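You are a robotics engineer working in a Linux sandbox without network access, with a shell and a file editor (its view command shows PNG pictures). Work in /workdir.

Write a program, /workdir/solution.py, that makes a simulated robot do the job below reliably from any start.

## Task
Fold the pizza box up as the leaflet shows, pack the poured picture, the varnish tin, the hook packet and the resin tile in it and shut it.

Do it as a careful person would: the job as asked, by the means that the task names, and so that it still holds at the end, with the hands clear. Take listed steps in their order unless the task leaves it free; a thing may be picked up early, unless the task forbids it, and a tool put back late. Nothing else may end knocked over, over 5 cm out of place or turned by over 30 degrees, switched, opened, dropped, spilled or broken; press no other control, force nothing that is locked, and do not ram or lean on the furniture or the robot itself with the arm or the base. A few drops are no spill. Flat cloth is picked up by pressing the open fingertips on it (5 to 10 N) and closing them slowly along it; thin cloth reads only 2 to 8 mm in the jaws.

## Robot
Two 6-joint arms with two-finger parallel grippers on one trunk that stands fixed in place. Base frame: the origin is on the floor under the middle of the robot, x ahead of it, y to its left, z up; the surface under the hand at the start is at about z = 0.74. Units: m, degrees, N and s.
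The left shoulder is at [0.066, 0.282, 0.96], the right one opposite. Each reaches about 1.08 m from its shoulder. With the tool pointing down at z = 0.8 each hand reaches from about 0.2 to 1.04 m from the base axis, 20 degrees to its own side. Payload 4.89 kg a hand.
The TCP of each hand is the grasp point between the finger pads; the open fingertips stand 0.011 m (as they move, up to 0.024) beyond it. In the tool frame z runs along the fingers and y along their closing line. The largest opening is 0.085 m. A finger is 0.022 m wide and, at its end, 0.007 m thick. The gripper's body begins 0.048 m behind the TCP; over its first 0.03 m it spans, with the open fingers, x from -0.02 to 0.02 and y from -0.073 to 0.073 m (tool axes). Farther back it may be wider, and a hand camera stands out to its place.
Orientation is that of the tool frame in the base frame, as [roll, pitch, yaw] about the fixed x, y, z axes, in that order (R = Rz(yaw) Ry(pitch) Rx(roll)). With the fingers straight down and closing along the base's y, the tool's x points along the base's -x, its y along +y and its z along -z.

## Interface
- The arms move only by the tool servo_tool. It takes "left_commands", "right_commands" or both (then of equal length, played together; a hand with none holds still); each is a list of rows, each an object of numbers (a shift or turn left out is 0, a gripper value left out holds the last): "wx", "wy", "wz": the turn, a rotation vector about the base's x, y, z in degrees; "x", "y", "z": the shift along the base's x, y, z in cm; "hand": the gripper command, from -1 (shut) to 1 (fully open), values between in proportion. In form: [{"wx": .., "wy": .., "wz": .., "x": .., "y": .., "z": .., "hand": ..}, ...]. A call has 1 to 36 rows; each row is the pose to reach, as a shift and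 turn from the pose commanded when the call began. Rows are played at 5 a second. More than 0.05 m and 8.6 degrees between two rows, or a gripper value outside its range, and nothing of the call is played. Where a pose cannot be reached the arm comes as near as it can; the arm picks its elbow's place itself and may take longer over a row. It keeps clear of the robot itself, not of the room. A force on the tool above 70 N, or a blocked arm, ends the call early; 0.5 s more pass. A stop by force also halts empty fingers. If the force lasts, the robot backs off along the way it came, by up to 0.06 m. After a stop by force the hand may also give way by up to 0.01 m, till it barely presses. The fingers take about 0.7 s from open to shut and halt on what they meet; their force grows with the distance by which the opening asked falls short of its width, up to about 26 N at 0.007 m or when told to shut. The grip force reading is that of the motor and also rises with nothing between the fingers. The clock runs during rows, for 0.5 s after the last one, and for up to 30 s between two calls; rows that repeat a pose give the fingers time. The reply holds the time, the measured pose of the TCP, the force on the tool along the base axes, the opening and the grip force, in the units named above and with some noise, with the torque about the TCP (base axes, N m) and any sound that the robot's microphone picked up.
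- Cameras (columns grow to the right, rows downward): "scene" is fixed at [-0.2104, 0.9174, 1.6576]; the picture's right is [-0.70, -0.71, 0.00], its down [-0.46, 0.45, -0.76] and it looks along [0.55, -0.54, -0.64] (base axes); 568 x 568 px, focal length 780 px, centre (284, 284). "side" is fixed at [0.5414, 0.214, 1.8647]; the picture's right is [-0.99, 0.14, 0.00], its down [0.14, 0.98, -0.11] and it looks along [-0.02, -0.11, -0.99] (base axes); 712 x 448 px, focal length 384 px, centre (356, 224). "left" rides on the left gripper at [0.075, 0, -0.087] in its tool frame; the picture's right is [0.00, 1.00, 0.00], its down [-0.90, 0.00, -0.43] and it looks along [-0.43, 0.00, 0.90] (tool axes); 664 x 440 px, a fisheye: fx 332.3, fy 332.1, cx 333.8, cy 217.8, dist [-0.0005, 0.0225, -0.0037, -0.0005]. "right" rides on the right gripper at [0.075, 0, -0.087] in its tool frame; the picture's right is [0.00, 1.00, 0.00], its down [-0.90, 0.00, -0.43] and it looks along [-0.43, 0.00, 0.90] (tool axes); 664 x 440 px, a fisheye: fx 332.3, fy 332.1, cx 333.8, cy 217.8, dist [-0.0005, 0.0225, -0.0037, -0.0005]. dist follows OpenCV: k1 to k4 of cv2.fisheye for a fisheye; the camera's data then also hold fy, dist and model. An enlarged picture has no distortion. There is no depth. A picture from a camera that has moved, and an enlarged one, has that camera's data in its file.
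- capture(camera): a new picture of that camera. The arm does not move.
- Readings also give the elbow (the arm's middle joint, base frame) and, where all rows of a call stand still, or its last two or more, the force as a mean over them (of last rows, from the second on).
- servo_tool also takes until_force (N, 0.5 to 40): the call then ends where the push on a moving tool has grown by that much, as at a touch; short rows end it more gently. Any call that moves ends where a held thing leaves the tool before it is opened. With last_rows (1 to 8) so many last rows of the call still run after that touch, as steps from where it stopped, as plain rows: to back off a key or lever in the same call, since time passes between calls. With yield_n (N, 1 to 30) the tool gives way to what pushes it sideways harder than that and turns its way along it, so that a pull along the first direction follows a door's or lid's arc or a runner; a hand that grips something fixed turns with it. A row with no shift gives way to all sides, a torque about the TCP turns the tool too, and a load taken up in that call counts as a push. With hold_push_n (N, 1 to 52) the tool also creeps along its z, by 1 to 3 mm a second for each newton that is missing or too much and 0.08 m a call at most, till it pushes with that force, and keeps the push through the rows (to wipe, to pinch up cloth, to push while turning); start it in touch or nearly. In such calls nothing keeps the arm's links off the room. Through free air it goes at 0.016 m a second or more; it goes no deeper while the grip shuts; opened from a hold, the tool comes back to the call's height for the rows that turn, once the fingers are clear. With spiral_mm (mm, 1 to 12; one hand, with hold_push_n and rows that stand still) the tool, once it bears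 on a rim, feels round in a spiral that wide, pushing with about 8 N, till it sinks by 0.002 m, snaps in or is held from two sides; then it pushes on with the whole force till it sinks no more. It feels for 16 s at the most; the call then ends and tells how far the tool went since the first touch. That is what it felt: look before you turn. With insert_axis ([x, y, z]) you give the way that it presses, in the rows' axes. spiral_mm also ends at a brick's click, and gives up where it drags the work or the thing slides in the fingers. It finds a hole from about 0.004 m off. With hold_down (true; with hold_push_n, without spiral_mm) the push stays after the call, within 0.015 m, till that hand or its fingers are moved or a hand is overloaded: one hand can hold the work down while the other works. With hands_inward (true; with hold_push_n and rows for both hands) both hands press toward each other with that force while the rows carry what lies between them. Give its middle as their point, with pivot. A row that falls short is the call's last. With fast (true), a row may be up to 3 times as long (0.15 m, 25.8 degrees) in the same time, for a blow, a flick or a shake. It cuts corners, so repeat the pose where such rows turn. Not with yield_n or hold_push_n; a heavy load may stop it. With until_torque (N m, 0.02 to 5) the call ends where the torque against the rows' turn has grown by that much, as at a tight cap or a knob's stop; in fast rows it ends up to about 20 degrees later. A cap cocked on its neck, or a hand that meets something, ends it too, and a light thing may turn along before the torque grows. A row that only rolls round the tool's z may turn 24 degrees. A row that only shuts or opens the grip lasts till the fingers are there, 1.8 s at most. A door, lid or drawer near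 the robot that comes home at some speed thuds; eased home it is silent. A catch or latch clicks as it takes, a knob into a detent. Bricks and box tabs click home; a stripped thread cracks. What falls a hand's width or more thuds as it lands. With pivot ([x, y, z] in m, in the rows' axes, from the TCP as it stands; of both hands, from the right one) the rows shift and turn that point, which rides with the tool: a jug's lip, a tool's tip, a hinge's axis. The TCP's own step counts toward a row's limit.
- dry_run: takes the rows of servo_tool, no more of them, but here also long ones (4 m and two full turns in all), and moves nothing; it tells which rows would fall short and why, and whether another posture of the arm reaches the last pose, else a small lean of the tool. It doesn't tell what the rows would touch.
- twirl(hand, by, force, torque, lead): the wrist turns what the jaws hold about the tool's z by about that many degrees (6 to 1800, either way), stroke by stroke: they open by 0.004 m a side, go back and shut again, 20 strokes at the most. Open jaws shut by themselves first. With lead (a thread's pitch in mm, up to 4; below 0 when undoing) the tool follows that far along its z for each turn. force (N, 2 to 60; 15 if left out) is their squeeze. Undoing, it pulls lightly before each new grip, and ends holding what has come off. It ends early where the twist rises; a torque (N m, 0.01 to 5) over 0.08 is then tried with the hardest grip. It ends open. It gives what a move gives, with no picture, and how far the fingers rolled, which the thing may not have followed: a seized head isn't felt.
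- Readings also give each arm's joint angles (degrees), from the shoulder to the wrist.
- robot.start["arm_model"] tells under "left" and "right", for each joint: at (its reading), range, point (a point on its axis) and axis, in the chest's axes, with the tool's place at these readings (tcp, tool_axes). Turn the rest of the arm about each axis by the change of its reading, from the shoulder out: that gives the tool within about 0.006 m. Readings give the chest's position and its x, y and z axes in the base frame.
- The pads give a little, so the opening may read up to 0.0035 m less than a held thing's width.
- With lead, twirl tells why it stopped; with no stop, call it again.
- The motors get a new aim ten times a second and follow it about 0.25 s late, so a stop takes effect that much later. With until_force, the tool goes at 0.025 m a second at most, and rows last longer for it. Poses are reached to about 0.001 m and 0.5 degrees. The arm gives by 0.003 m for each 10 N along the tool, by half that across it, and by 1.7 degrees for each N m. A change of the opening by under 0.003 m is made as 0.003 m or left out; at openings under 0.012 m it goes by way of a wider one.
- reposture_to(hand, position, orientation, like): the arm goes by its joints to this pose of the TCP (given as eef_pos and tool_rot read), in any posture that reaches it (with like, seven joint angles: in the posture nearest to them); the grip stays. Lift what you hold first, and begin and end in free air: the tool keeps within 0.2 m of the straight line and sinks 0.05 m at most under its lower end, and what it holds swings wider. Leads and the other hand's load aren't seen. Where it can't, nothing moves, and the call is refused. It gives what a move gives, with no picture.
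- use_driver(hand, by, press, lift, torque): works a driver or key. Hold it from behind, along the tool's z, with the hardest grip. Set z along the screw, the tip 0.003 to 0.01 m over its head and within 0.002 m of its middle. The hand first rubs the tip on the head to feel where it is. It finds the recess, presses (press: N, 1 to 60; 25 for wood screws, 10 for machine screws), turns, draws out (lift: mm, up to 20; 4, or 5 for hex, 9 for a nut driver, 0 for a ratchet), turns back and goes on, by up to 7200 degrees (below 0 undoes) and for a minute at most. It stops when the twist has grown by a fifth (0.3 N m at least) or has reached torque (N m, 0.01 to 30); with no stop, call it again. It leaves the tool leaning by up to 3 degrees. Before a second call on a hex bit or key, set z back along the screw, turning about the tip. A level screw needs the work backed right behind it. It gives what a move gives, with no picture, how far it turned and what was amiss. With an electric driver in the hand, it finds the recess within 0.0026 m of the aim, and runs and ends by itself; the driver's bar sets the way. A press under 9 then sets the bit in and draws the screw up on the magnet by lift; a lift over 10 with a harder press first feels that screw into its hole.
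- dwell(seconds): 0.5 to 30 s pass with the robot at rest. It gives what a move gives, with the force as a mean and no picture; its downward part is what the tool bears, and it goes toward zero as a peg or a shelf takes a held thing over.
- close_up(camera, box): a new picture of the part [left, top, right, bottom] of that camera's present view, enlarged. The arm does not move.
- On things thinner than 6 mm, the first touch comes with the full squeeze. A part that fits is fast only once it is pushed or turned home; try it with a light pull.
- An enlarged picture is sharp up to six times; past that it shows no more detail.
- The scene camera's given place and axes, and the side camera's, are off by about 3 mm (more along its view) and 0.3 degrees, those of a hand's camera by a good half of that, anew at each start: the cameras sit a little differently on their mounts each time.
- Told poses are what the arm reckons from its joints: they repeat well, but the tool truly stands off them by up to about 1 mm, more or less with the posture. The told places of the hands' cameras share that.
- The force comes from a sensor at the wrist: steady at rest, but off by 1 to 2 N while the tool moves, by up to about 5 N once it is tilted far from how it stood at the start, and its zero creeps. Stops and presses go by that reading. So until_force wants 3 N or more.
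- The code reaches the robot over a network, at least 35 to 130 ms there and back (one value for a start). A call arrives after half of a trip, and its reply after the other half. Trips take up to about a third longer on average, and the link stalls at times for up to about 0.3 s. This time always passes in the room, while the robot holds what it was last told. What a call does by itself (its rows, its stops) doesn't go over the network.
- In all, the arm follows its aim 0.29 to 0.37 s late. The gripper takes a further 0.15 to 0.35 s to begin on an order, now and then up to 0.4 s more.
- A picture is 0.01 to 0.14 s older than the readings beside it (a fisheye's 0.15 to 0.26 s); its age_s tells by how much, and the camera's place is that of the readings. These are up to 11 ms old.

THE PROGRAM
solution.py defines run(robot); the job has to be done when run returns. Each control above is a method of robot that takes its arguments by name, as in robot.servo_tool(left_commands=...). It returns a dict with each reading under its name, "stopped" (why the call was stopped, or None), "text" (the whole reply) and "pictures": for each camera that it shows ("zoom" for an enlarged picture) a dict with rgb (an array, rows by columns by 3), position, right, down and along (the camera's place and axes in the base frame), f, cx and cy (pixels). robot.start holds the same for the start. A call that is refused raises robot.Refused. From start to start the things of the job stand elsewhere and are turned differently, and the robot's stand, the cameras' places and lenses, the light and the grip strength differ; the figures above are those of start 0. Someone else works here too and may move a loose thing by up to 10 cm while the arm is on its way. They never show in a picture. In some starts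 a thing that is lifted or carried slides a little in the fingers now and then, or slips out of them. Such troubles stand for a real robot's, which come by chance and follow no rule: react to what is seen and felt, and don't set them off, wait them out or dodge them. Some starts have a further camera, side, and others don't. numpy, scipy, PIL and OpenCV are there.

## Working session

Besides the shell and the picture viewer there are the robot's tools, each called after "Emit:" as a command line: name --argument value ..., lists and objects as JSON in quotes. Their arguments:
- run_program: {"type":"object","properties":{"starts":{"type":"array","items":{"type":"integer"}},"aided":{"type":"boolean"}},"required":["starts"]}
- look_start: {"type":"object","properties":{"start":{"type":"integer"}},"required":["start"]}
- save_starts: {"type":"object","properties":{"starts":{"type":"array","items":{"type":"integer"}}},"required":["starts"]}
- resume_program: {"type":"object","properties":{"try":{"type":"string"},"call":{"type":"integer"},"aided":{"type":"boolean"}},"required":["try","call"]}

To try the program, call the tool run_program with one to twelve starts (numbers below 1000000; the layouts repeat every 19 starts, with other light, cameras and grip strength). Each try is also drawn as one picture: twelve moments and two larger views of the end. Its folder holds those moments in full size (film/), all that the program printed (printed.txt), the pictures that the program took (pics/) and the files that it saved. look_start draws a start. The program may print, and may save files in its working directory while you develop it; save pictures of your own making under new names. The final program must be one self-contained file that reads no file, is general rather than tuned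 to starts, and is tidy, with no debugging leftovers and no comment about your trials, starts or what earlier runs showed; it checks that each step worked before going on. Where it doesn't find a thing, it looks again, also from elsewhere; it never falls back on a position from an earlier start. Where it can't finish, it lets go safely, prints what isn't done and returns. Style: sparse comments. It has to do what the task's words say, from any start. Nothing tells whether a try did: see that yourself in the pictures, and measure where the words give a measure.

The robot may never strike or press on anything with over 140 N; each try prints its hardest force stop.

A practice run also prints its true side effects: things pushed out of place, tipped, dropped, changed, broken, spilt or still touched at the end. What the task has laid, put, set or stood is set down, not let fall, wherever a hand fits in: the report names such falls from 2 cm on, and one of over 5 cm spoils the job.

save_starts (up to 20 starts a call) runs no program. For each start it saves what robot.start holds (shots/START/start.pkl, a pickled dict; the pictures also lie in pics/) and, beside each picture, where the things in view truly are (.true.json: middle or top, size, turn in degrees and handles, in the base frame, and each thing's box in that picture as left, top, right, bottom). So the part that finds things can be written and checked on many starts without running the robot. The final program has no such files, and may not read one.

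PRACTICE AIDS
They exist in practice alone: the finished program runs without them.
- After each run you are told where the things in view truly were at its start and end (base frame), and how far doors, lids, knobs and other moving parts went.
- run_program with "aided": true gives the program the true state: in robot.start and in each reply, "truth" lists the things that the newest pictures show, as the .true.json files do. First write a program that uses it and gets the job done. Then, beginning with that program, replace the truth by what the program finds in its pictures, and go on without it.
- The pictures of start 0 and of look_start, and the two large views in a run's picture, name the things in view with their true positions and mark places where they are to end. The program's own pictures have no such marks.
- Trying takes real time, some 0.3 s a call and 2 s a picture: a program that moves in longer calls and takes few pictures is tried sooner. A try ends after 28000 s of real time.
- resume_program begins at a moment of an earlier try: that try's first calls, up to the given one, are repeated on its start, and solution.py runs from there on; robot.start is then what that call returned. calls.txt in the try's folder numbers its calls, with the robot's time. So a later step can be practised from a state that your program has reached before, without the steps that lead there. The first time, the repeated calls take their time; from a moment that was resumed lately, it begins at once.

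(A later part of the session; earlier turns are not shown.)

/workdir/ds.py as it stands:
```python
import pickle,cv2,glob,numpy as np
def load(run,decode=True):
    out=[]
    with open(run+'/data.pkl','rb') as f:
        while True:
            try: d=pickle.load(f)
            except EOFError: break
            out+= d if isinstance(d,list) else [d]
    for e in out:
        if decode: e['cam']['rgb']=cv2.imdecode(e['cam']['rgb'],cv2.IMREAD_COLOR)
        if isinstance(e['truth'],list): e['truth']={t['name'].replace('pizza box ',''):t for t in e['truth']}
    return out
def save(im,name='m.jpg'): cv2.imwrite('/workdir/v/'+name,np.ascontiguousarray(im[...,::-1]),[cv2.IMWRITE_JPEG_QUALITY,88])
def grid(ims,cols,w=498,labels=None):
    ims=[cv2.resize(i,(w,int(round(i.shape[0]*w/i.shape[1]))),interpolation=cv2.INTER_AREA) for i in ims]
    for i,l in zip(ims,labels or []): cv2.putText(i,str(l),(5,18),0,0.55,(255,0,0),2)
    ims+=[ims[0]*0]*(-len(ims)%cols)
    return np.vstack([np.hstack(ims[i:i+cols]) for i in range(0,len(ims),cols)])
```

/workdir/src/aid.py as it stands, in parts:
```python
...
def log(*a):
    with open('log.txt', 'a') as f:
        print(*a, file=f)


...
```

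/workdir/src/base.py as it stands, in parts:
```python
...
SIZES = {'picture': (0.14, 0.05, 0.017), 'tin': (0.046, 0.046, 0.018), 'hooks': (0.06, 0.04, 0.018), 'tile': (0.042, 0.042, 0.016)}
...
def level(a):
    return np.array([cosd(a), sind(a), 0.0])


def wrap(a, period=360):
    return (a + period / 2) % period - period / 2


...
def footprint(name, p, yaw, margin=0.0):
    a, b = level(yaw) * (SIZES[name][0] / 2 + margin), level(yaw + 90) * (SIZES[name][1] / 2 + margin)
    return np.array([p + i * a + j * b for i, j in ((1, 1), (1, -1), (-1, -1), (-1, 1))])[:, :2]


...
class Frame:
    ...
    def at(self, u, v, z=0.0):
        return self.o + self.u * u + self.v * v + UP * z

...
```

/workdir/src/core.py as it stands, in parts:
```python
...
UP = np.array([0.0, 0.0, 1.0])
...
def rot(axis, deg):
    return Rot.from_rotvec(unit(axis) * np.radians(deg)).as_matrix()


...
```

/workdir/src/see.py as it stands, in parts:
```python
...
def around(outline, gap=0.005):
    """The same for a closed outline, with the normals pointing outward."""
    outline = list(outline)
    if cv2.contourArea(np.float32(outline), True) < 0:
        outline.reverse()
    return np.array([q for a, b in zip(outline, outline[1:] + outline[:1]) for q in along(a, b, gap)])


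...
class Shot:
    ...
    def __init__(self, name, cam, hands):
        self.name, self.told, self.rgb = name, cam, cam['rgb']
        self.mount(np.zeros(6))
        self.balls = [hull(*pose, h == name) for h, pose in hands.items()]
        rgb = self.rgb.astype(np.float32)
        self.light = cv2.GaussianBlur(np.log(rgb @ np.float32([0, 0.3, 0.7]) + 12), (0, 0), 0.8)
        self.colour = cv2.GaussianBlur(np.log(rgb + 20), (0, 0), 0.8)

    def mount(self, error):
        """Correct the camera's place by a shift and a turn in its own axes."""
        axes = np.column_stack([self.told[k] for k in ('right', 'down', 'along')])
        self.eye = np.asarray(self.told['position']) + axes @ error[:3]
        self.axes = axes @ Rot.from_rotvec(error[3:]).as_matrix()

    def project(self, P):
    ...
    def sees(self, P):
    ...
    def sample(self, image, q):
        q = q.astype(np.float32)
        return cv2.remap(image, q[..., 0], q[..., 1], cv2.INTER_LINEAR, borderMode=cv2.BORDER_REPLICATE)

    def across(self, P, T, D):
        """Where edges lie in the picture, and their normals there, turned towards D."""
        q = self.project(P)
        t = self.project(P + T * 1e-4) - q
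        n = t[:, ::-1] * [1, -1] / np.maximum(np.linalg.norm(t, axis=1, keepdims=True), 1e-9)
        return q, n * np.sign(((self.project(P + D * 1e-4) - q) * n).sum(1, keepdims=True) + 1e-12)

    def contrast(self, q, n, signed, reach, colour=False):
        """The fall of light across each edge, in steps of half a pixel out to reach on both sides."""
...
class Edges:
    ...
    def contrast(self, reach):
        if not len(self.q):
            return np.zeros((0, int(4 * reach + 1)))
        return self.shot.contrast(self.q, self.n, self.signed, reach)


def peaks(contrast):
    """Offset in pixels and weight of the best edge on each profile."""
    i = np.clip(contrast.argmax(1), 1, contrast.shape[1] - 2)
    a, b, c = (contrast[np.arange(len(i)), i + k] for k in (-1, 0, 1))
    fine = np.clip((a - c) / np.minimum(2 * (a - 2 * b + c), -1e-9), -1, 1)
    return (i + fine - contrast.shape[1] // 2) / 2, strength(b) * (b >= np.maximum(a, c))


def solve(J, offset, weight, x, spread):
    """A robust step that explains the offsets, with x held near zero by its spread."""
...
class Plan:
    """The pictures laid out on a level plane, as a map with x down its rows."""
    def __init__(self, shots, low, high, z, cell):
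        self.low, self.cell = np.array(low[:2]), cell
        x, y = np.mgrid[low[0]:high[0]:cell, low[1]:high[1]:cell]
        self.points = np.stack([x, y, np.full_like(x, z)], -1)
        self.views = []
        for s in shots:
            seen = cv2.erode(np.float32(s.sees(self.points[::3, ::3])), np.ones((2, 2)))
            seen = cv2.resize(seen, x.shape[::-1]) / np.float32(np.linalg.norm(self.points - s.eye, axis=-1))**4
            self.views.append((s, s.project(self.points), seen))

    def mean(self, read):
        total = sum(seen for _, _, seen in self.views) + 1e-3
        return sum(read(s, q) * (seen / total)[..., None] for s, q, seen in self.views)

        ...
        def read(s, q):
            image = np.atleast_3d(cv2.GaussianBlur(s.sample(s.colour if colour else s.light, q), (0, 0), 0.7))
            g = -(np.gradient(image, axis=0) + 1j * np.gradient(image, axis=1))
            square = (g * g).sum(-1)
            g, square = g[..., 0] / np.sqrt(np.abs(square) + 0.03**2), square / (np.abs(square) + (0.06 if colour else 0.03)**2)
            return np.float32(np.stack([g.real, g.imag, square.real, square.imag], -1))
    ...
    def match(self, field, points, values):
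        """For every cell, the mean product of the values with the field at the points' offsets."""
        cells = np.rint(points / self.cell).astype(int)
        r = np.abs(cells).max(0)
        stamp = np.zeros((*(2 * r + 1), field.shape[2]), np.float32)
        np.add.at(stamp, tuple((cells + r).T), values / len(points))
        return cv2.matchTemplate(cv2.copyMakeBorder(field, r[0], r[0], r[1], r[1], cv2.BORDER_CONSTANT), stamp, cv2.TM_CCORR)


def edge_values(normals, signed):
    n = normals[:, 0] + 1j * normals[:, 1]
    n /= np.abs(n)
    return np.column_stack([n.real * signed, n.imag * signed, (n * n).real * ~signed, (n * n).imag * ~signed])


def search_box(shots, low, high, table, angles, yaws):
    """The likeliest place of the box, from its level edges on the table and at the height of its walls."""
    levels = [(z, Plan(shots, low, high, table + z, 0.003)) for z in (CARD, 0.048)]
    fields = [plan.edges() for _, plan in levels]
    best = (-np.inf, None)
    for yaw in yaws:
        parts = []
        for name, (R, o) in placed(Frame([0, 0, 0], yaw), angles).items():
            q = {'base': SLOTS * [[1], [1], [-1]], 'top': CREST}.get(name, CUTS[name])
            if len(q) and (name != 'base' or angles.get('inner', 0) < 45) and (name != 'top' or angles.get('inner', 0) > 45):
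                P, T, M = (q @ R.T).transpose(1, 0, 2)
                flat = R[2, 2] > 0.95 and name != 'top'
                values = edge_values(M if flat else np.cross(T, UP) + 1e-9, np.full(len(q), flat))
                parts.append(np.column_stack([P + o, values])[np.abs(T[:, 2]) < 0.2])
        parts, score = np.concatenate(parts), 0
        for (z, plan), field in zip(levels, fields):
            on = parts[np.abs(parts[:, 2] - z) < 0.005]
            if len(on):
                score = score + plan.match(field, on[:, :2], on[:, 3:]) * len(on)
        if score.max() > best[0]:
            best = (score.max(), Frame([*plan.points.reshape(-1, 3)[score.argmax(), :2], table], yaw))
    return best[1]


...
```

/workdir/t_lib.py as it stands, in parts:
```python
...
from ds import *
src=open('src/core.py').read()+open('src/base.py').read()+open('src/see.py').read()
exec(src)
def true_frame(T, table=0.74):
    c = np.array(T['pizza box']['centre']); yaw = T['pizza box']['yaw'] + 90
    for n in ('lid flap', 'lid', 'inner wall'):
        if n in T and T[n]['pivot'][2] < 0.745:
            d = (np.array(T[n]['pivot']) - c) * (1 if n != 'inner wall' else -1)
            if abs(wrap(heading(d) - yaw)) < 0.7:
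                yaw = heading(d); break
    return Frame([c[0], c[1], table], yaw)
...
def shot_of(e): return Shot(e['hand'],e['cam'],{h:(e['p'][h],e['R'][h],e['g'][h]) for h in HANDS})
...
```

View /workdir/v/m.jpg

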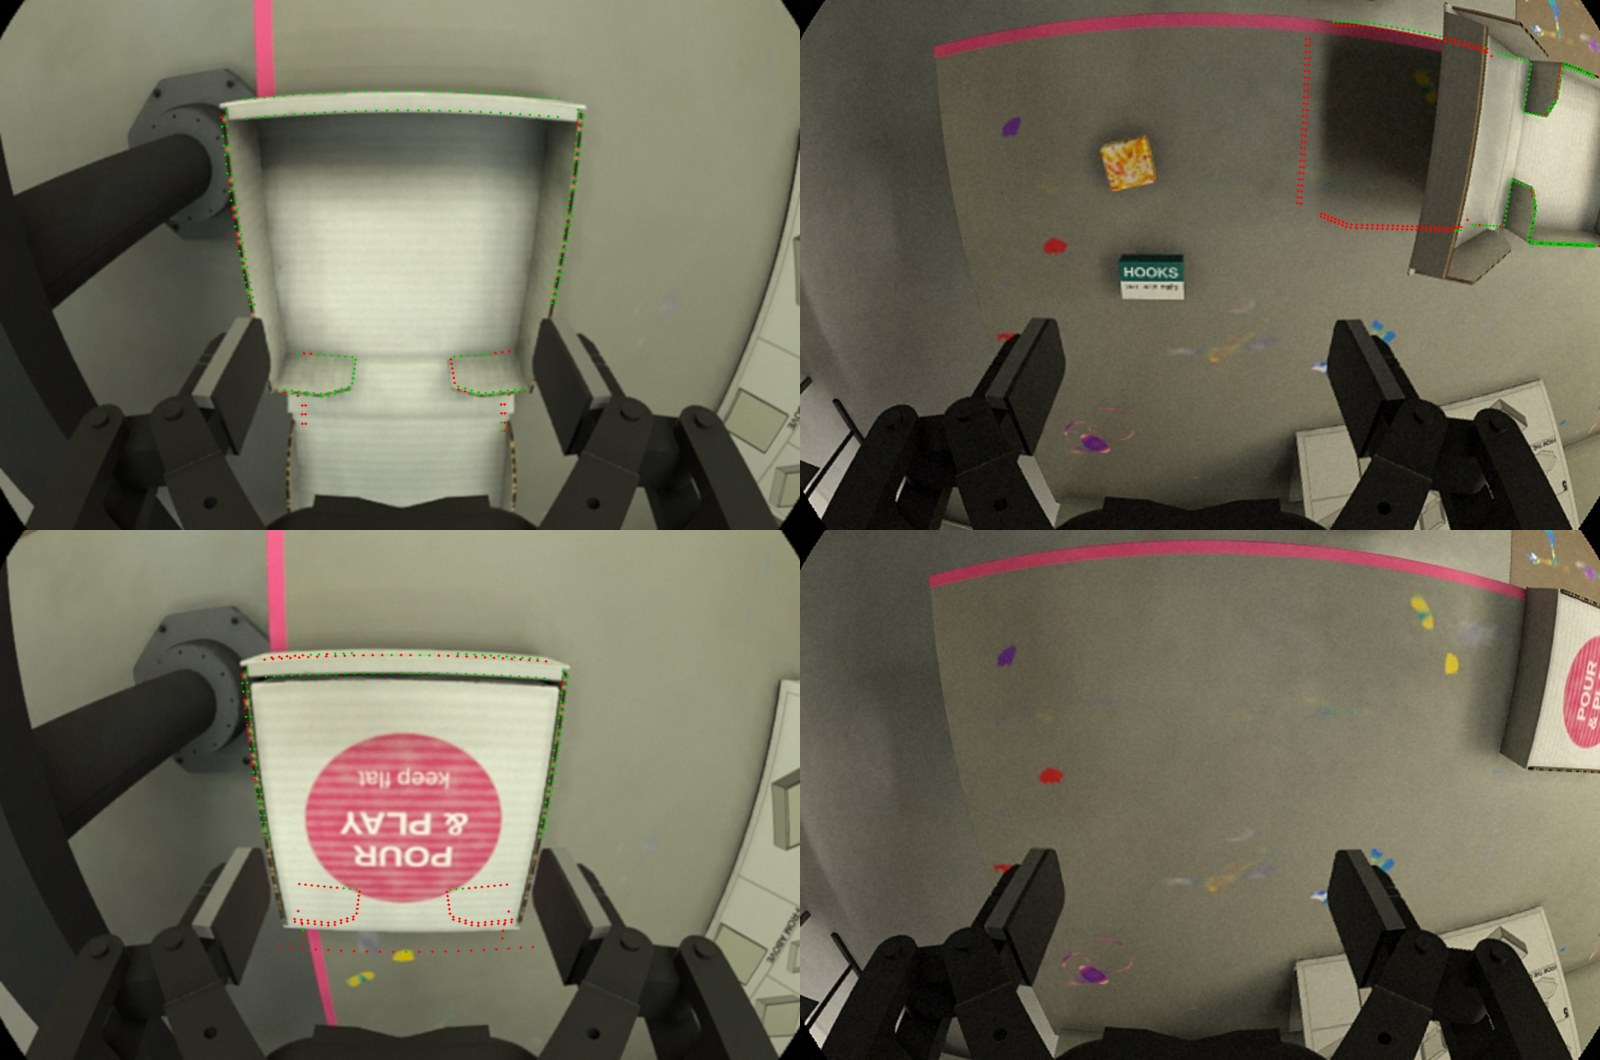

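```bash
cd /workdir && cat > t_col.py <<'E'
from t_lib import *
NAMES = {'picture': 'poured picture', 'tin': 'varnish tin', 'hooks': 'hook packet', 'tile': 'resin tile'}
rows=[]
for name in NAMES:
  ims=[]
  for run in sorted(glob.glob('runs/03[35]_*')):
    D=load(run); S=[e for e in D if e['tag']=='survey'][:4]
    T={}
    for e in S: T.update(e['truth'])
    t=T[NAMES[name]]; c=np.array(t['centre']); shots=[shot_of(e) for e in S]
    p=Plan(shots,c-0.0595,c+0.0595,0.757,0.001)
    im=p.mean(lambda s,q: np.float32(s.sample(s.rgb,q)))
    ims.append(np.uint8(im[:118,:118]))
  rows.append(np.hstack(ims))
save(np.vstack(rows))
E
python3 t_col.py
```

```text
(no output)
```

View /workdir/v/m.jpg

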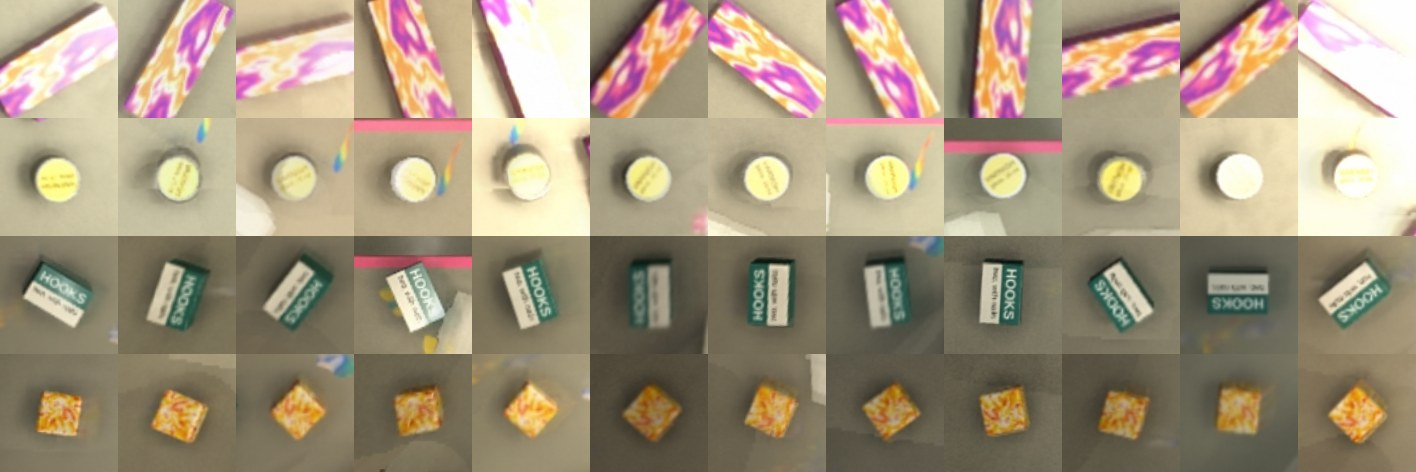

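```bash
cd /workdir && python3 - <<'E'
s=open('src/see.py').read()
s=s.replace("""        self.colour = cv2.GaussianBlur(np.log(rgb + 20), (0, 0), 0.8)
""","""        self.colour = cv2.GaussianBlur(np.log(rgb + 20), (0, 0), 0.8)
        hue = self.colour[..., ::2] - self.colour[..., 1:2]
        self.hue = hue - np.median(hue[rgb[..., 1] > np.median(rgb[..., 1]) * 0.8], 0)
""")
s+='''

def rise(x, low, high):
    return np.clip((x - low) / (high - low), 0, 1)


def tint(name, hue):
    """How well a hue (red and blue, each against green) suits a thing."""
    red, blue = hue[..., :1], hue[..., 1:]
    orange = rise(red, 0.03, 0.12) * rise(-blue, 0.15, 0.35)
    return {'picture': 2 * rise(red, 0.04, 0.2) * rise(blue, 0.08, 0.25) + 0.4 * orange, 'tile': orange, 'hooks': 2 * rise(-red, 0.1, 0.3) * rise(-blue, -0.35, -0.2),
            'tin': rise(-blue, 0.05, 0.25) * rise(-red, -0.12, -0.04), 'tape': rise(red, 0.1, 0.25) * rise(blue, 0.05, 0.15)}[name]


def shape(name, grow=0.0):
    a, b = SIZES[name][0] / 2 + grow, SIZES[name][1] / 2 + grow
    return [tuple(level(t)[:2] * a) for t in range(0, 360, 10)] if name == 'tin' else [(a, b), (-a, b), (-a, -b), (a, -b)]


def search_item(shots, name, low, high, floor, taken=()):
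    """The likeliest place, heading and score of a thing that lies flat, outside the taken areas."""
    plan = Plan(shots, np.array(low[:2]) - 0.08, np.array(high[:2]) + 0.08, floor + SIZES[name][2], 0.002)
    field = np.dstack([plan.edges(True)[..., 2:], np.float32(plan.mean(lambda s, q: tint(name, s.sample(s.hue, q))))])
    free = np.zeros(field.shape[:2], np.uint8)
    free[40:-40, 40:-40] = 1
    for area in taken:
        cv2.fillConvexPoly(free, cv2.convexHull(np.int32((area - plan.low) / plan.cell)[:, ::-1]), 0)
    rim, ring = around(shape(name), 0.002), around(shape(name, 0.012), 0.002)[:, 0]
    face = np.concatenate([around(shape(name, -d), 0.003)[:, 0] for d in (0.004, 0.009, 0.015)])
    best = (-np.inf,)
    for yaw in range(0, {'tin': 1, 'tile': 90}.get(name, 180), 3 if name == 'picture' else 6):
        R = rot(UP, yaw).T
        values = np.zeros((len(rim) + len(face) + len(ring), 3))
        values[:len(rim), :2] = edge_values(rim[:, 2] @ R, np.zeros(len(rim), bool))[:, 2:] / len(rim)
        values[len(rim):, 2] = np.r_[np.full(len(face), 0.4 / len(face)), np.full(len(ring), -0.4 / len(ring))]
        score = plan.match(field, (np.concatenate([rim[:, 0], face, ring]) @ R)[:, :2], values) * free
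        if score.max() > best[0]:
            best = (score.max(), np.r_[plan.points.reshape(-1, 3)[score.argmax(), :2], floor], yaw)
    return best[1], best[2], best[0]


def fit_item(shot, name, p, yaw):
    """Place and heading of a thing from its top's rim and what shows of its foot, and how clear they are."""
    rim = around(shape(name), 0.003)
    spread, x = np.array([0.01, 0.01, 0.01 if name == 'tin' else 10]), np.zeros(3)

    def world(x, z):
        P, T, M = (rim @ rot(UP, yaw + x[2]).T).transpose(1, 0, 2)
        return P + p + [x[0], x[1], z], T, M
    for reach in (7, 4, 2.5, 2):
        top, foot = world(x, SIZES[name][2]), world(x, 0)
        facing = ((shot.eye - foot[0]) * foot[2]).sum(1) > 0.02
        keep = np.r_[shot.sees(top[0]), shot.sees(foot[0]) & facing]
        if keep.sum() < 12:
            return p, yaw, 0
        edges = lambda x: [np.r_[a, b][keep] for a, b in zip(world(x, SIZES[name][2]), world(x, 0))]
        q, n = shot.across(*edges(x))
        offset, weight = peaks(shot.contrast(q, n, None, reach, True) / 2)
        J = np.array([((shot.project(edges(x + d)[0]) - q) * n).sum(1) / d.max() for d in np.diag(spread * 0.01)])
        x += solve(J.T, offset, weight, x, spread)
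    return p + [x[0], x[1], 0], yaw + x[2], (weight * (np.abs(offset) < 1.5)).sum() / max(keep.sum(), 0.7 * len(rim))
'''
s=s.replace("""        \"\"\"For every cell, the mean product of the values with the field at the points' offsets.\"\"\"""","""        \"\"\"For every cell, the summed product of the values with the field at the points' offsets.\"\"\"""").replace("values / len(points))","values)").replace("on[:, 3:]) * len(on)","on[:, 3:])")
open('src/see.py','w').write(s)
E
cat > t_items.py <<'E'
from t_lib import *
NAMES = {'picture': 'poured picture', 'tin': 'varnish tin', 'hooks': 'hook packet', 'tile': 'resin tile'}
EDGES = [.38,.38,.58,.43,.43,.38,.48,.48,.53,.43,.58,.43,.48,.53,.43,.38,.48,.48,.43]
HULL = np.array([(s * u, v) for s in (1, -1) for u, v in ((0.0845, -0.199), (0.1375, -0.1525), (0.1375, 0.1485), (0.1255, 0.3045), (0.0695, 0.366))])
for run in sorted(glob.glob('runs/03[35]_*')):
    D=load(run); S=[e for e in D if e['tag']=='survey'][:4]
    T={}
    for e in S: T.update(e['truth'])
    edge=EDGES[int(run.split('start')[1])%19]; b=true_frame(T); shots=[shot_of(e) for e in S]
    taken=[np.array([b.at(*q) for q in HULL])[:,:2]]; out=[]; t0=time.time()
    for name in ('picture','hooks','tile','tin'):
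        c=np.array(T[NAMES[name]]['centre'])
        p,yaw,sc=search_item(shots,name,(edge,-0.62),(edge+0.5,0.62),0.74,taken)
        taken.append(footprint(name,p,yaw,0.02))
        p2,_,s2=search_item(shots,name,(edge,-0.62),(edge+0.5,0.62),0.74,taken)
        out.append('%s %.0f %.2f/%.2f'%(name,np.linalg.norm((p-c)[:2])*1000,sc,s2))
    print(run[9:],' | '.join(out),'%.1f'%(time.time()-t0))
E
python3 t_items.py
```

```text
start0 picture 4 0.87/0.53 | hooks 1 0.90/0.48 | tile 1 0.93/0.40 | tin 3 1.08/0.28 7.7
start10 picture 2 0.96/0.64 | hooks 1 0.98/0.47 | tile 2 1.03/0.39 | tin 1 0.87/0.26 7.7
start12 picture 4 0.82/0.62 | hooks 1 1.00/0.46 | tile 2 0.95/0.35 | tin 3 0.79/0.23 7.8
start3 picture 2 0.99/0.57 | hooks 2 0.80/0.46 | tile 4 0.91/0.42 | tin 1 0.82/0.43 7.0
start21 picture 624 0.66/0.64 | hooks 1 1.02/0.42 | tile 2 0.92/0.43 | tin 3 0.56/0.42 6.8
start23 picture 4 1.04/0.60 | hooks 1 0.88/0.47 | tile 3 1.03/0.43 | tin 2 0.99/0.30 6.6
start25 picture 3 0.96/0.62 | hooks 1 1.08/0.43 | tile 4 0.99/0.42 | tin 1 0.96/0.27 6.8
start28 picture 2 1.00/0.57 | hooks 4 1.00/0.48 | tile 5 1.07/0.39 | tin 2 0.96/0.26 7.5
start30 picture 3 1.01/0.59 | hooks 4 1.09/0.46 | tile 3 1.02/0.50 | tin 2 1.09/0.29 7.8
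start32 picture 9 1.01/0.63 | hooks 4 1.04/0.43 | tile 1 1.02/0.45 | tin 3 1.09/0.37 6.9
start34 picture 12 1.04/0.52 | hooks 1 1.05/0.45 | tile 4 0.95/0.39 | tin 2 0.73/0.23 6.7
start8 picture 1016 0.65/0.60 | hooks 1 0.98/0.43 | tile 1 0.98/0.33 | tin 1 0.38/0.31 6.7
```

```bash
cd /workdir && python3 - <<'E'
s=open('src/see.py').read()
s=s.replace("""        self.hue = hue -""","""        self.exposed = (1.02 - cv2.GaussianBlur(np.float32(rgb[..., 1] > 246), (0, 0), 12))**2
        self.hue = hue -""")
s=s.replace("""            seen = cv2.resize(seen, x.shape[::-1]) / np.float32(np.linalg.norm(self.points - s.eye, axis=-1))**4
            self.views.append((s, s.project(self.points), seen))
""","""            q = s.project(self.points)
            detail = np.float32(s.told['f'] / 330 / np.linalg.norm(self.points - s.eye, axis=-1))
            self.views.append((s, q, cv2.resize(seen, x.shape[::-1]) * s.sample(s.exposed, q) * detail**3))
""")
s=s.replace("2 * rise(red, 0.04, 0.2) * rise(blue, 0.08, 0.25) + 0.4 * orange","2.5 * rise(red, 0.03, 0.12) * rise(blue - 0.6 * red, 0.02, 0.12) + 0.5 * orange")
s=s.replace("""    field = np.dstack([plan.edges(True)[..., 2:], np.float32(plan.mean(lambda s, q: tint(name, s.sample(s.hue, q))))])
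""","""    tinted = np.max([tint(name, s.sample(s.hue, q)) * (seen[..., None] > 0) for s, q, seen in plan.views], 0)
    field = np.dstack([plan.edges(True)[..., 2:], np.float32(tinted)])
""")
open('src/see.py','w').write(s)
s=open('t_items.py').read()
s=s.replace("out.append('%s %.0f %.2f/%.2f'%(name,np.linalg.norm((p-c)[:2])*1000,sc,s2))","out.append('%s %.0f %.2f/%.2f'%(name,np.linalg.norm((p-c)[:2])*1000,sc,s2)+(' @%.2f %.2f'%(p2[0]-edge,p2[1]) if name=='picture' else ''))")
open('t_items.py','w').write(s)
E
python3 t_items.py
```

```text
start0 picture 4 1.09/0.52 @0.03 0.62 | hooks 19 1.03/0.47 | tile 1 0.90/0.40 | tin 3 1.11/0.27 6.7
start10 picture 3 1.07/0.69 @0.02 0.54 | hooks 17 0.86/0.47 | tile 2 0.99/0.38 | tin 1 0.94/0.29 6.3
start12 picture 4 1.14/0.65 @0.02 0.53 | hooks 2 0.83/0.51 | tile 2 0.94/0.36 | tin 3 0.87/0.23 5.8
start3 picture 11 1.14/0.49 @0.03 0.48 | hooks 20 0.96/0.46 | tile 4 0.88/0.42 | tin 1 0.96/0.41 5.4
start21 picture 13 0.62/0.56 @0.02 0.35 | hooks 19 1.11/0.40 | tile 2 0.94/0.37 | tin 1 0.49/0.41 5.4
start23 picture 14 1.12/0.40 @0.07 0.58 | hooks 3 0.70/0.65 | tile 3 1.04/0.42 | tin 2 1.10/0.31 5.1
start25 picture 3 1.03/0.67 @0.02 0.53 | hooks 1 1.09/0.43 | tile 4 0.98/0.41 | tin 1 1.07/0.26 5.2
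start28 picture 1 1.11/0.65 @0.02 0.54 | hooks 22 1.03/0.48 | tile 5 1.07/0.37 | tin 3 0.96/0.25 5.5
start30 picture 3 0.99/0.57 @0.27 0.37 | hooks 17 1.12/0.46 | tile 3 1.03/0.50 | tin 2 1.15/0.32 5.2
start32 picture 9 0.94/0.66 @0.02 0.58 | hooks 4 0.91/0.62 | tile 1 1.00/0.47 | tin 3 1.13/0.37 5.3
start34 picture 18 1.24/0.47 @0.02 0.62 | hooks 1 0.98/0.43 | tile 4 0.92/0.39 | tin 2 0.75/0.23 5.2
start8 picture 11 0.73/0.62 @0.02 0.27 | hooks 3 0.87/0.55 | tile 2 0.94/0.38 | tin 44 0.39/0.35 5.1
```

```bash
cd /workdir && python3 - <<'E'
s=open('src/see.py').read()
s=s.replace("'hooks': 2 * rise(-red, 0.1, 0.3) * rise(-blue, -0.35, -0.2)","'hooks': rise(-red, 0.1, 0.25) * rise(-blue, -0.35, -0.2)")
s=s.replace("2.5 * rise(red, 0.03, 0.12) * rise(blue - 0.6 * red, 0.02, 0.12) + 0.5 * orange","1.5 * rise(red, 0.03, 0.12) * rise(blue - 0.6 * red, 0.02, 0.12) + 0.6 * orange")
open('src/see.py','w').write(s)
E
python3 t_items.py | cut -c1-120
cat > t_close.py <<'E'
from t_lib import *
import pickle,collections
NAMES = {'picture': 'poured picture', 'tin': 'varnish tin', 'hooks': 'hook packet', 'tile': 'resin tile'}
M=pickle.load(open('mounts.pkl','rb')); R=collections.defaultdict(list)
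for run in sorted(glob.glob('runs/03[35]_*')):
    for i,e in enumerate(load(run)):
        if not e['tag'].startswith('item'): continue
        name=e['tag'][5:]; t=e['truth'].get(NAMES[name])
        if not t or t['tilt'] or t['foot_top_z'][0]>0.745: continue
        s=shot_of(e); s.mount(M.get(run,{}).get(s.name,np.zeros(6)))
        c=np.array(t['centre']); ty=t['yaw']+90*(name=='picture'); fl=t['foot_top_z'][0]
        if np.linalg.norm(c[:2]-e['p'][s.name][:2])>0.12: continue
        t0=time.time()
        p,yaw,sc=search_item([s],name,c-0.11,c+0.11,fl)
        p,yaw,q=fit_item(s,name,p,yaw); t1=time.time()-t0
        p2,y2,s2=search_item([s],name,c-0.11,c+0.11,fl,[footprint(name,c,ty,0.01)])
        q2=fit_item(s,name,p2,y2)[2]
        err=np.linalg.norm((p-c)[:2])*1000; ye=0 if name=='tin' else wrap(yaw-ty,90 if name=='tile' else 180)
        R[name,fl>0.741,s.eye[2]>0.92].append([err,abs(ye),sc,q,s2,q2,t1])
        if err>3 or abs(ye)>3 or q<0.6 or sc<0.6: print(run[9:],i,name,'err %.1f %.1f sc %.2f q %.2f false %.2f %.2f'%(err,ye,sc,q,s2,q2))
for k,v in sorted(R.items()):
    v=np.array(v); print(k[0],'box' if k[1] else 'table','high' if k[2] else 'low',len(v),'err %.1f/%.1f yaw %.1f sc %.2f q %.2f false %.2f %.2f t %.1f'%(np.median(v[:,0]),v[:,0].max(),v[:,1].max(),v[:,2].min(),v[:,3].min(),v[:,4].max(),v[:,5].max(),v[:,6].max()))
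E
python3 t_close.py
```

```text
start0 picture 4 0.92/0.42 @0.03 0.62 | hooks 1 0.77/0.47 | tile 1 0.90/0.40 | tin 3 1.11/0.27 5.2
start10 picture 2 0.91/0.58 @0.02 0.54 | hooks 1 0.71/0.47 | tile 2 0.99/0.38 | tin 1 0.94/0.29 5.2
start12 picture 4 0.93/0.54 @0.02 0.53 | hooks 1 0.74/0.45 | tile 2 0.94/0.36 | tin 3 0.87/0.23 4.9
start3 picture 11 0.92/0.44 @0.03 0.48 | hooks 3 0.80/0.46 | tile 4 0.88/0.42 | tin 1 0.96/0.41 4.8
start21 picture 4 0.56/0.52 @0.02 -0.11 | hooks 1 0.78/0.38 | tile 2 0.94/0.37 | tin 1 0.49/0.41 4.9
start23 picture 4 0.93/0.39 @0.07 0.58 | hooks 1 0.66/0.47 | tile 3 1.04/0.42 | tin 2 1.10/0.31 4.9
start25 picture 3 0.89/0.57 @0.02 0.53 | hooks 1 0.90/0.43 | tile 4 0.98/0.41 | tin 1 1.07/0.26 4.8
start28 picture 2 0.95/0.54 @0.02 0.54 | hooks 4 0.76/0.48 | tile 5 1.07/0.37 | tin 3 0.96/0.25 4.7
start30 picture 3 0.88/0.45 @0.27 0.37 | hooks 4 0.86/0.46 | tile 3 1.03/0.50 | tin 2 1.15/0.32 4.8
start32 picture 9 0.80/0.56 @0.02 0.58 | hooks 4 0.80/0.42 | tile 1 1.00/0.47 | tin 3 1.13/0.37 4.7
start34 picture 12 0.97/0.39 @0.02 0.62 | hooks 1 0.84/0.43 | tile 4 0.92/0.39 | tin 2 0.75/0.23 4.8
start8 picture 11 0.63/0.53 @0.02 0.28 | hooks 3 0.74/0.44 | tile 2 0.94/0.38 | tin 44 0.39/0.35 4.7
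start0 6 tile err 2.1 2.8 sc 0.95 q 0.54 false 0.34 0.30
start0 7 tile err 3.2 1.5 sc 0.91 q 0.46 false 0.33 0.22
start0 9 tile err 2.8 -0.1 sc 0.96 q 0.54 false 0.21 0.24
start10 7 picture err 1.7 -0.1 sc 0.98 q 0.47 false 0.27 0.39
start10 10 tin err 2.7 0.0 sc 1.01 q 0.44 false 0.22 0.19
start10 11 tin err 2.1 0.0 sc 1.11 q 0.45 false 0.22 0.14
start10 13 tin err 0.8 0.0 sc 0.96 q 0.56 false 0.18 0.16
start12 6 tin err 1.3 0.0 sc 1.02 q 0.44 false 0.37 0.26
start12 7 tin err 2.9 0.0 sc 1.10 q 0.45 false 0.28 0.37
start12 9 tin err 2.3 0.0 sc 0.94 q 0.58 false 0.39 0.30
start3 7 picture err 1.8 -0.5 sc 0.99 q 0.50 false 0.32 0.35
start3 10 tin err 1.4 0.0 sc 1.10 q 0.56 false 0.36 0.35
start3 11 tin err 1.5 0.0 sc 0.97 q 0.48 false 0.27 0.23
start3 13 tin err 4.0 0.0 sc 1.08 q 0.29 false 0.38 0.28
start21 6 tin err 1.2 0.0 sc 0.67 q 0.51 false 0.35 0.27
start21 7 tin err 1.2 0.0 sc 1.06 q 0.41 false 0.39 0.33
start21 9 tin err 1.0 0.0 sc 0.69 q 0.53 false 0.25 0.20
start21 53 picture err 1.5 -0.3 sc 0.78 q 0.48 false 0.25 0.11
start21 57 picture err 1.6 -0.2 sc 0.85 q 0.53 false 0.46 0.32
start21 58 tin err 1.6 0.0 sc 0.62 q 0.48 false 0.07 0.06
start21 59 tin err 1.8 0.0 sc 1.04 q 0.44 false 0.18 0.19
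start21 63 tin err 0.5 0.0 sc 0.85 q 0.47 false 0.45 0.42
start21 70 tile err 1.1 -0.3 sc 0.83 q 0.40 false 0.31 0.26
start21 71 tile err 0.5 -0.4 sc 0.87 q 0.27 false 0.35 0.21
start23 6 tin err 1.9 0.0 sc 1.01 q 0.51 false 0.26 0.18
start23 7 tin err 1.9 0.0 sc 0.97 q 0.43 false 0.25 0.16
start23 9 tin err 5.1 0.0 sc 1.06 q 0.35 false 0.19 0.21
start23 52 picture err 3.8 -0.4 sc 1.05 q 0.86 false 0.33 0.33
start23 53 picture err 1.8 -0.8 sc 1.00 q 0.59 false 0.31 0.43
start23 57 picture err 1.6 -0.1 sc 0.94 q 0.53 false 0.36 0.34
start23 58 tin err 2.4 0.0 sc 1.04 q 0.53 false 0.20 0.12
start23 59 tin err 2.3 0.0 sc 1.01 q 0.43 false 0.21 0.13
start23 63 tin err 1.0 0.0 sc 0.98 q 0.51 false 0.44 0.32
start23 65 hooks err 20.8 -0.0 sc 0.84 q 0.36 false 0.48 0.14
start23 69 hooks err 3.1 0.2 sc 0.62 q 0.67 false 0.52 0.52
start23 70 tile err 1.9 0.3 sc 0.98 q 0.39 false 0.18 0.18
start23 71 tile err 13.2 0.3 sc 0.39 q 0.59 false 0.26 0.44
start23 72 tile err 2.9 0.8 sc 0.94 q 0.41 false 0.18 0.26
start23 76 tile err 5.0 1.6 sc 0.86 q 0.44 false 0.60 0.37
start25 6 tin err 0.7 0.0 sc 1.07 q 0.36 false 0.40 0.28
start25 7 tin err 2.0 0.0 sc 0.87 q 0.44 false 0.38 0.27
start25 9 tin err 1.5 0.0 sc 1.05 q 0.53 false 0.29 0.28
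start25 10 tile err 2.6 -0.0 sc 0.97 q 0.44 false 0.38 0.39
start25 11 tile err 2.0 -0.6 sc 0.91 q 0.45 false 0.35 0.39
start25 13 tile err 1.4 0.2 sc 0.96 q 0.48 false 0.35 0.27
start25 57 picture err 2.3 -0.1 sc 0.93 q 0.44 false 0.32 0.13
start25 61 picture err 1.7 -0.3 sc 0.91 q 0.58 false 0.49 0.37
start25 62 tin err 1.5 0.0 sc 1.07 q 0.51 false 0.07 0.06
start25 63 tin err 3.1 0.0 sc 1.01 q 0.35 false 0.13 0.16
start25 67 tin err 1.7 0.0 sc 0.91 q 0.44 false 0.44 0.43
start25 74 tile err 1.6 -0.7 sc 0.96 q 0.42 false 0.19 0.18
start25 75 tile err 2.7 -2.9 sc 0.86 q 0.39 false 0.20 0.24
start25 79 tile err 1.3 -1.2 sc 0.84 q 0.44 false 0.49 0.63
start28 7 tin err 1.4 0.0 sc 1.02 q 0.44 false 0.40 0.20
start28 9 tin err 0.8 0.0 sc 1.02 q 0.52 false 0.29 0.17
start28 10 tile err 2.4 0.8 sc 0.99 q 0.44 false 0.35 0.26
start28 11 tile err 2.9 -0.2 sc 0.98 q 0.41 false 0.34 0.23
start28 13 tile err 3.3 0.7 sc 0.96 q 0.46 false 0.22 0.25
start28 57 picture err 0.7 0.5 sc 0.97 q 0.50 false 0.29 0.44
start28 62 tin err 0.8 0.0 sc 1.03 q 0.55 false 0.18 0.15
start28 63 tin err 3.3 0.0 sc 1.03 q 0.34 false 0.23 0.13
start28 67 tin err 2.9 0.0 sc 0.90 q 0.32 false 0.45 0.39
start28 74 tile err 3.2 4.0 sc 0.97 q 0.45 false 0.21 0.18
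start28 75 tile err 3.7 3.3 sc 0.91 q 0.41 false 0.28 0.28
start28 77 tile err 2.9 1.2 sc 0.88 q 0.45 false 0.25 0.13
start28 81 tile err 2.2 0.4 sc 0.86 q 0.42 false 0.19 0.20
start30 6 tin err 0.8 0.0 sc 1.03 q 0.55 false 0.40 0.23
start30 7 tin err 1.5 0.0 sc 0.80 q 0.44 false 0.37 0.30
start30 9 tin err 1.0 0.0 sc 1.05 q 0.59 false 0.22 0.21
start30 57 picture err 3.4 0.2 sc 0.97 q 0.49 false 0.28 0.21
start30 61 picture err 0.4 0.1 sc 0.90 q 0.59 false 0.45 0.34
start30 62 tin err 0.7 0.0 sc 1.05 q 0.59 false 0.19 0.16
start30 63 tin err 1.1 0.0 sc 1.01 q 0.43 false 0.23 0.09
start30 67 tin err 0.2 0.0 sc 0.93 q 0.44 false 0.42 0.13
start30 74 tile err 0.4 -0.4 sc 0.97 q 0.44 false 0.18 0.20
start30 75 tile err 0.7 -0.5 sc 0.89 q 0.36 false 0.17 0.20
start30 79 tile err 5.2 -0.3 sc 0.85 q 0.46 false 0.46 0.49
start32 8 picture err 3.8 0.6 sc 0.54 q 0.50 false 0.35 0.18
start32 9 tin err 2.2 0.0 sc 1.11 q 0.58 false 0.47 0.35
start32 10 tin err 95.0 0.0 sc 0.41 q 0.23 false 0.41 0.23
start32 11 tin err 3.6 0.0 sc 0.87 q 0.32 false 0.32 0.08
start32 20 tin err 268.7 0.0 sc 0.00 q 0.00 false 0.00 0.00
start32 21 tin err 268.7 0.0 sc 0.00 q 0.00 false 0.00 0.00
start32 22 tin err 151.3 0.0 sc 0.14 q 0.24 false 0.14 0.24
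start32 23 tin err 268.7 0.0 sc 0.00 q 0.00 false 0.00 0.00
start32 24 tin err 268.7 0.0 sc 0.00 q 0.00 false 0.00 0.00
start32 25 tin err 136.0 0.0 sc 0.00 q 0.00 false 0.00 0.00
start32 26 tin err 268.7 0.0 sc 0.00 q 0.00 false 0.00 0.00
start32 27 tin err 268.7 0.0 sc 0.00 q 0.00 false 0.00 0.00
start32 28 tin err 78.9 0.0 sc 0.00 q 0.00 false 0.00 0.00
start32 29 tin err 268.7 0.0 sc 0.00 q 0.00 false 0.00 0.00
start32 30 tin err 268.7 0.0 sc 0.00 q 0.00 false 0.00 0.00
start32 31 tin err 268.7 0.0 sc 0.00 q 0.00 false 0.00 0.00
start34 53 picture err 2.3 0.3 sc 1.03 q 0.48 false 0.30 0.38
start34 57 picture err 1.4 -0.5 sc 0.92 q 0.58 false 0.48 0.45
start34 58 tin err 0.8 0.0 sc 0.98 q 0.52 false 0.13 0.11
start34 59 tin err 0.7 0.0 sc 1.03 q 0.31 false 0.18 0.19
start34 63 tin err 0.7 0.0 sc 0.86 q 0.40 false 0.44 0.38
start34 72 tile err 2.2 -0.0 sc 0.82 q 0.40 false 0.38 0.29
start34 73 tile err 3.3 0.1 sc 0.87 q 0.41 false 0.35 0.14
start34 77 tile err 2.7 0.0 sc 0.88 q 0.38 false 0.52 0.61
start8 6 tin err 1.5 0.0 sc 0.59 q 0.54 false 0.32 0.17
start8 7 tin err 1.3 0.0 sc 1.01 q 0.36 false 0.26 0.26
start8 9 tin err 1.2 0.0 sc 0.50 q 0.48 false 0.20 0.10
start8 52 picture err 2.0 -0.4 sc 0.69 q 0.59 false 0.30 0.24
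start8 53 picture err 2.5 -0.3 sc 0.59 q 0.41 false 0.27 0.19
start8 57 picture err 1.7 -0.5 sc 0.83 q 0.52 false 0.47 0.33
start8 58 tin err 1.6 0.0 sc 0.62 q 0.49 false 0.07 0.09
start8 59 tin err 4.0 0.0 sc 1.03 q 0.32 false 0.11 0.16
start8 63 tin err 2.5 0.0 sc 0.49 q 0.36 false 0.40 0.29
start8 70 tile err 2.8 0.5 sc 0.97 q 0.47 false 0.18 0.17
start8 71 tile err 4.4 1.2 sc 0.91 q 0.32 false 0.19 0.15
start8 75 tile err 3.0 1.1 sc 0.79 q 0.48 false 0.43 0.44
hooks table low 11 err 1.1/20.8 yaw 0.8 sc 0.69 q 0.36 false 0.48 0.34 t 0.1
hooks table high 14 err 0.8/3.1 yaw 0.8 sc 0.62 q 0.67 false 0.52 0.52 t 0.1
hooks box high 5 err 1.0/1.3 yaw 0.4 sc 0.81 q 0.77 false 0.54 0.62 t 0.1
picture table low 11 err 1.8/3.8 yaw 0.8 sc 0.54 q 0.41 false 0.35 0.44 t 0.3
picture table high 12 err 1.7/3.8 yaw 0.6 sc 0.69 q 0.59 false 0.35 0.41 t 0.3
picture box high 7 err 1.6/1.7 yaw 0.8 sc 0.83 q 0.52 false 0.50 0.45 t 0.3
tile table low 12 err 2.9/13.2 yaw 3.3 sc 0.39 q 0.27 false 0.35 0.44 t 0.1
tile table high 15 err 2.2/5.0 yaw 4.0 sc 0.82 q 0.39 false 0.60 0.39 t 0.1
tile box high 4 err 2.9/5.2 yaw 1.2 sc 0.79 q 0.38 false 0.52 0.63 t 0.1
tin table low 19 err 1.9/95.0 yaw 0.0 sc 0.41 q 0.23 false 0.52 0.37 t 0.0
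tin table high 38 err 1.8/268.7 yaw 0.0 sc 0.00 q 0.00 false 0.47 0.35 t 0.0
tin box high 7 err 1.0/2.9 yaw 0.0 sc 0.49 q 0.32 false 0.45 0.43 t 0.0
```

```bash
cd /workdir && cat > t_ov.py <<'E'
from t_lib import *
import pickle
NAMES = {'picture': 'poured picture', 'tin': 'varnish tin', 'hooks': 'hook packet', 'tile': 'resin tile'}
M=pickle.load(open('mounts.pkl','rb')); ims=[]
for st,ids in ((25,(74,75,79,62,63,57)),(8,(58,59,63,53)),(23,(65,71))):
    run=f'runs/035_start{st}'; D=load(run)
    for i in ids:
        e=D[i]; name=e['tag'][5:]; t=e['truth'].get(NAMES[name]); s=shot_of(e); s.mount(M[run][s.name])
        c=np.array(t['centre']); c[2]=t['foot_top_z'][0]; ty=t['yaw']+90*(name=='picture')
        k=4; im=cv2.resize(s.rgb,None,fx=k,fy=k,interpolation=cv2.INTER_CUBIC)
        P=around(shape(name),0.004)[:,0]@rot(UP,ty).T+c
        for z,col in ((SIZES[name][2],(0,0,255)),(0,(0,255,0))):
            for q in s.project(P+UP*z): cv2.circle(im,tuple(np.int32(((q+0.5)*k-0.5)*16)),50,col,-1,cv2.LINE_AA,4)
        q=(s.project(P+UP*0.01)+0.5)*k; m=(q.max(0)+q.min(0))/2; r=(q.max(0)-q.min(0)).max()*0.7
        ims.append(cv2.resize(cv2.getRectSubPix(im,(int(2*r),int(2*r)),tuple(m)),(330,330),interpolation=cv2.INTER_AREA))
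save(grid(ims,4,330))
E
python3 t_ov.py
```

```text
(no output)
```

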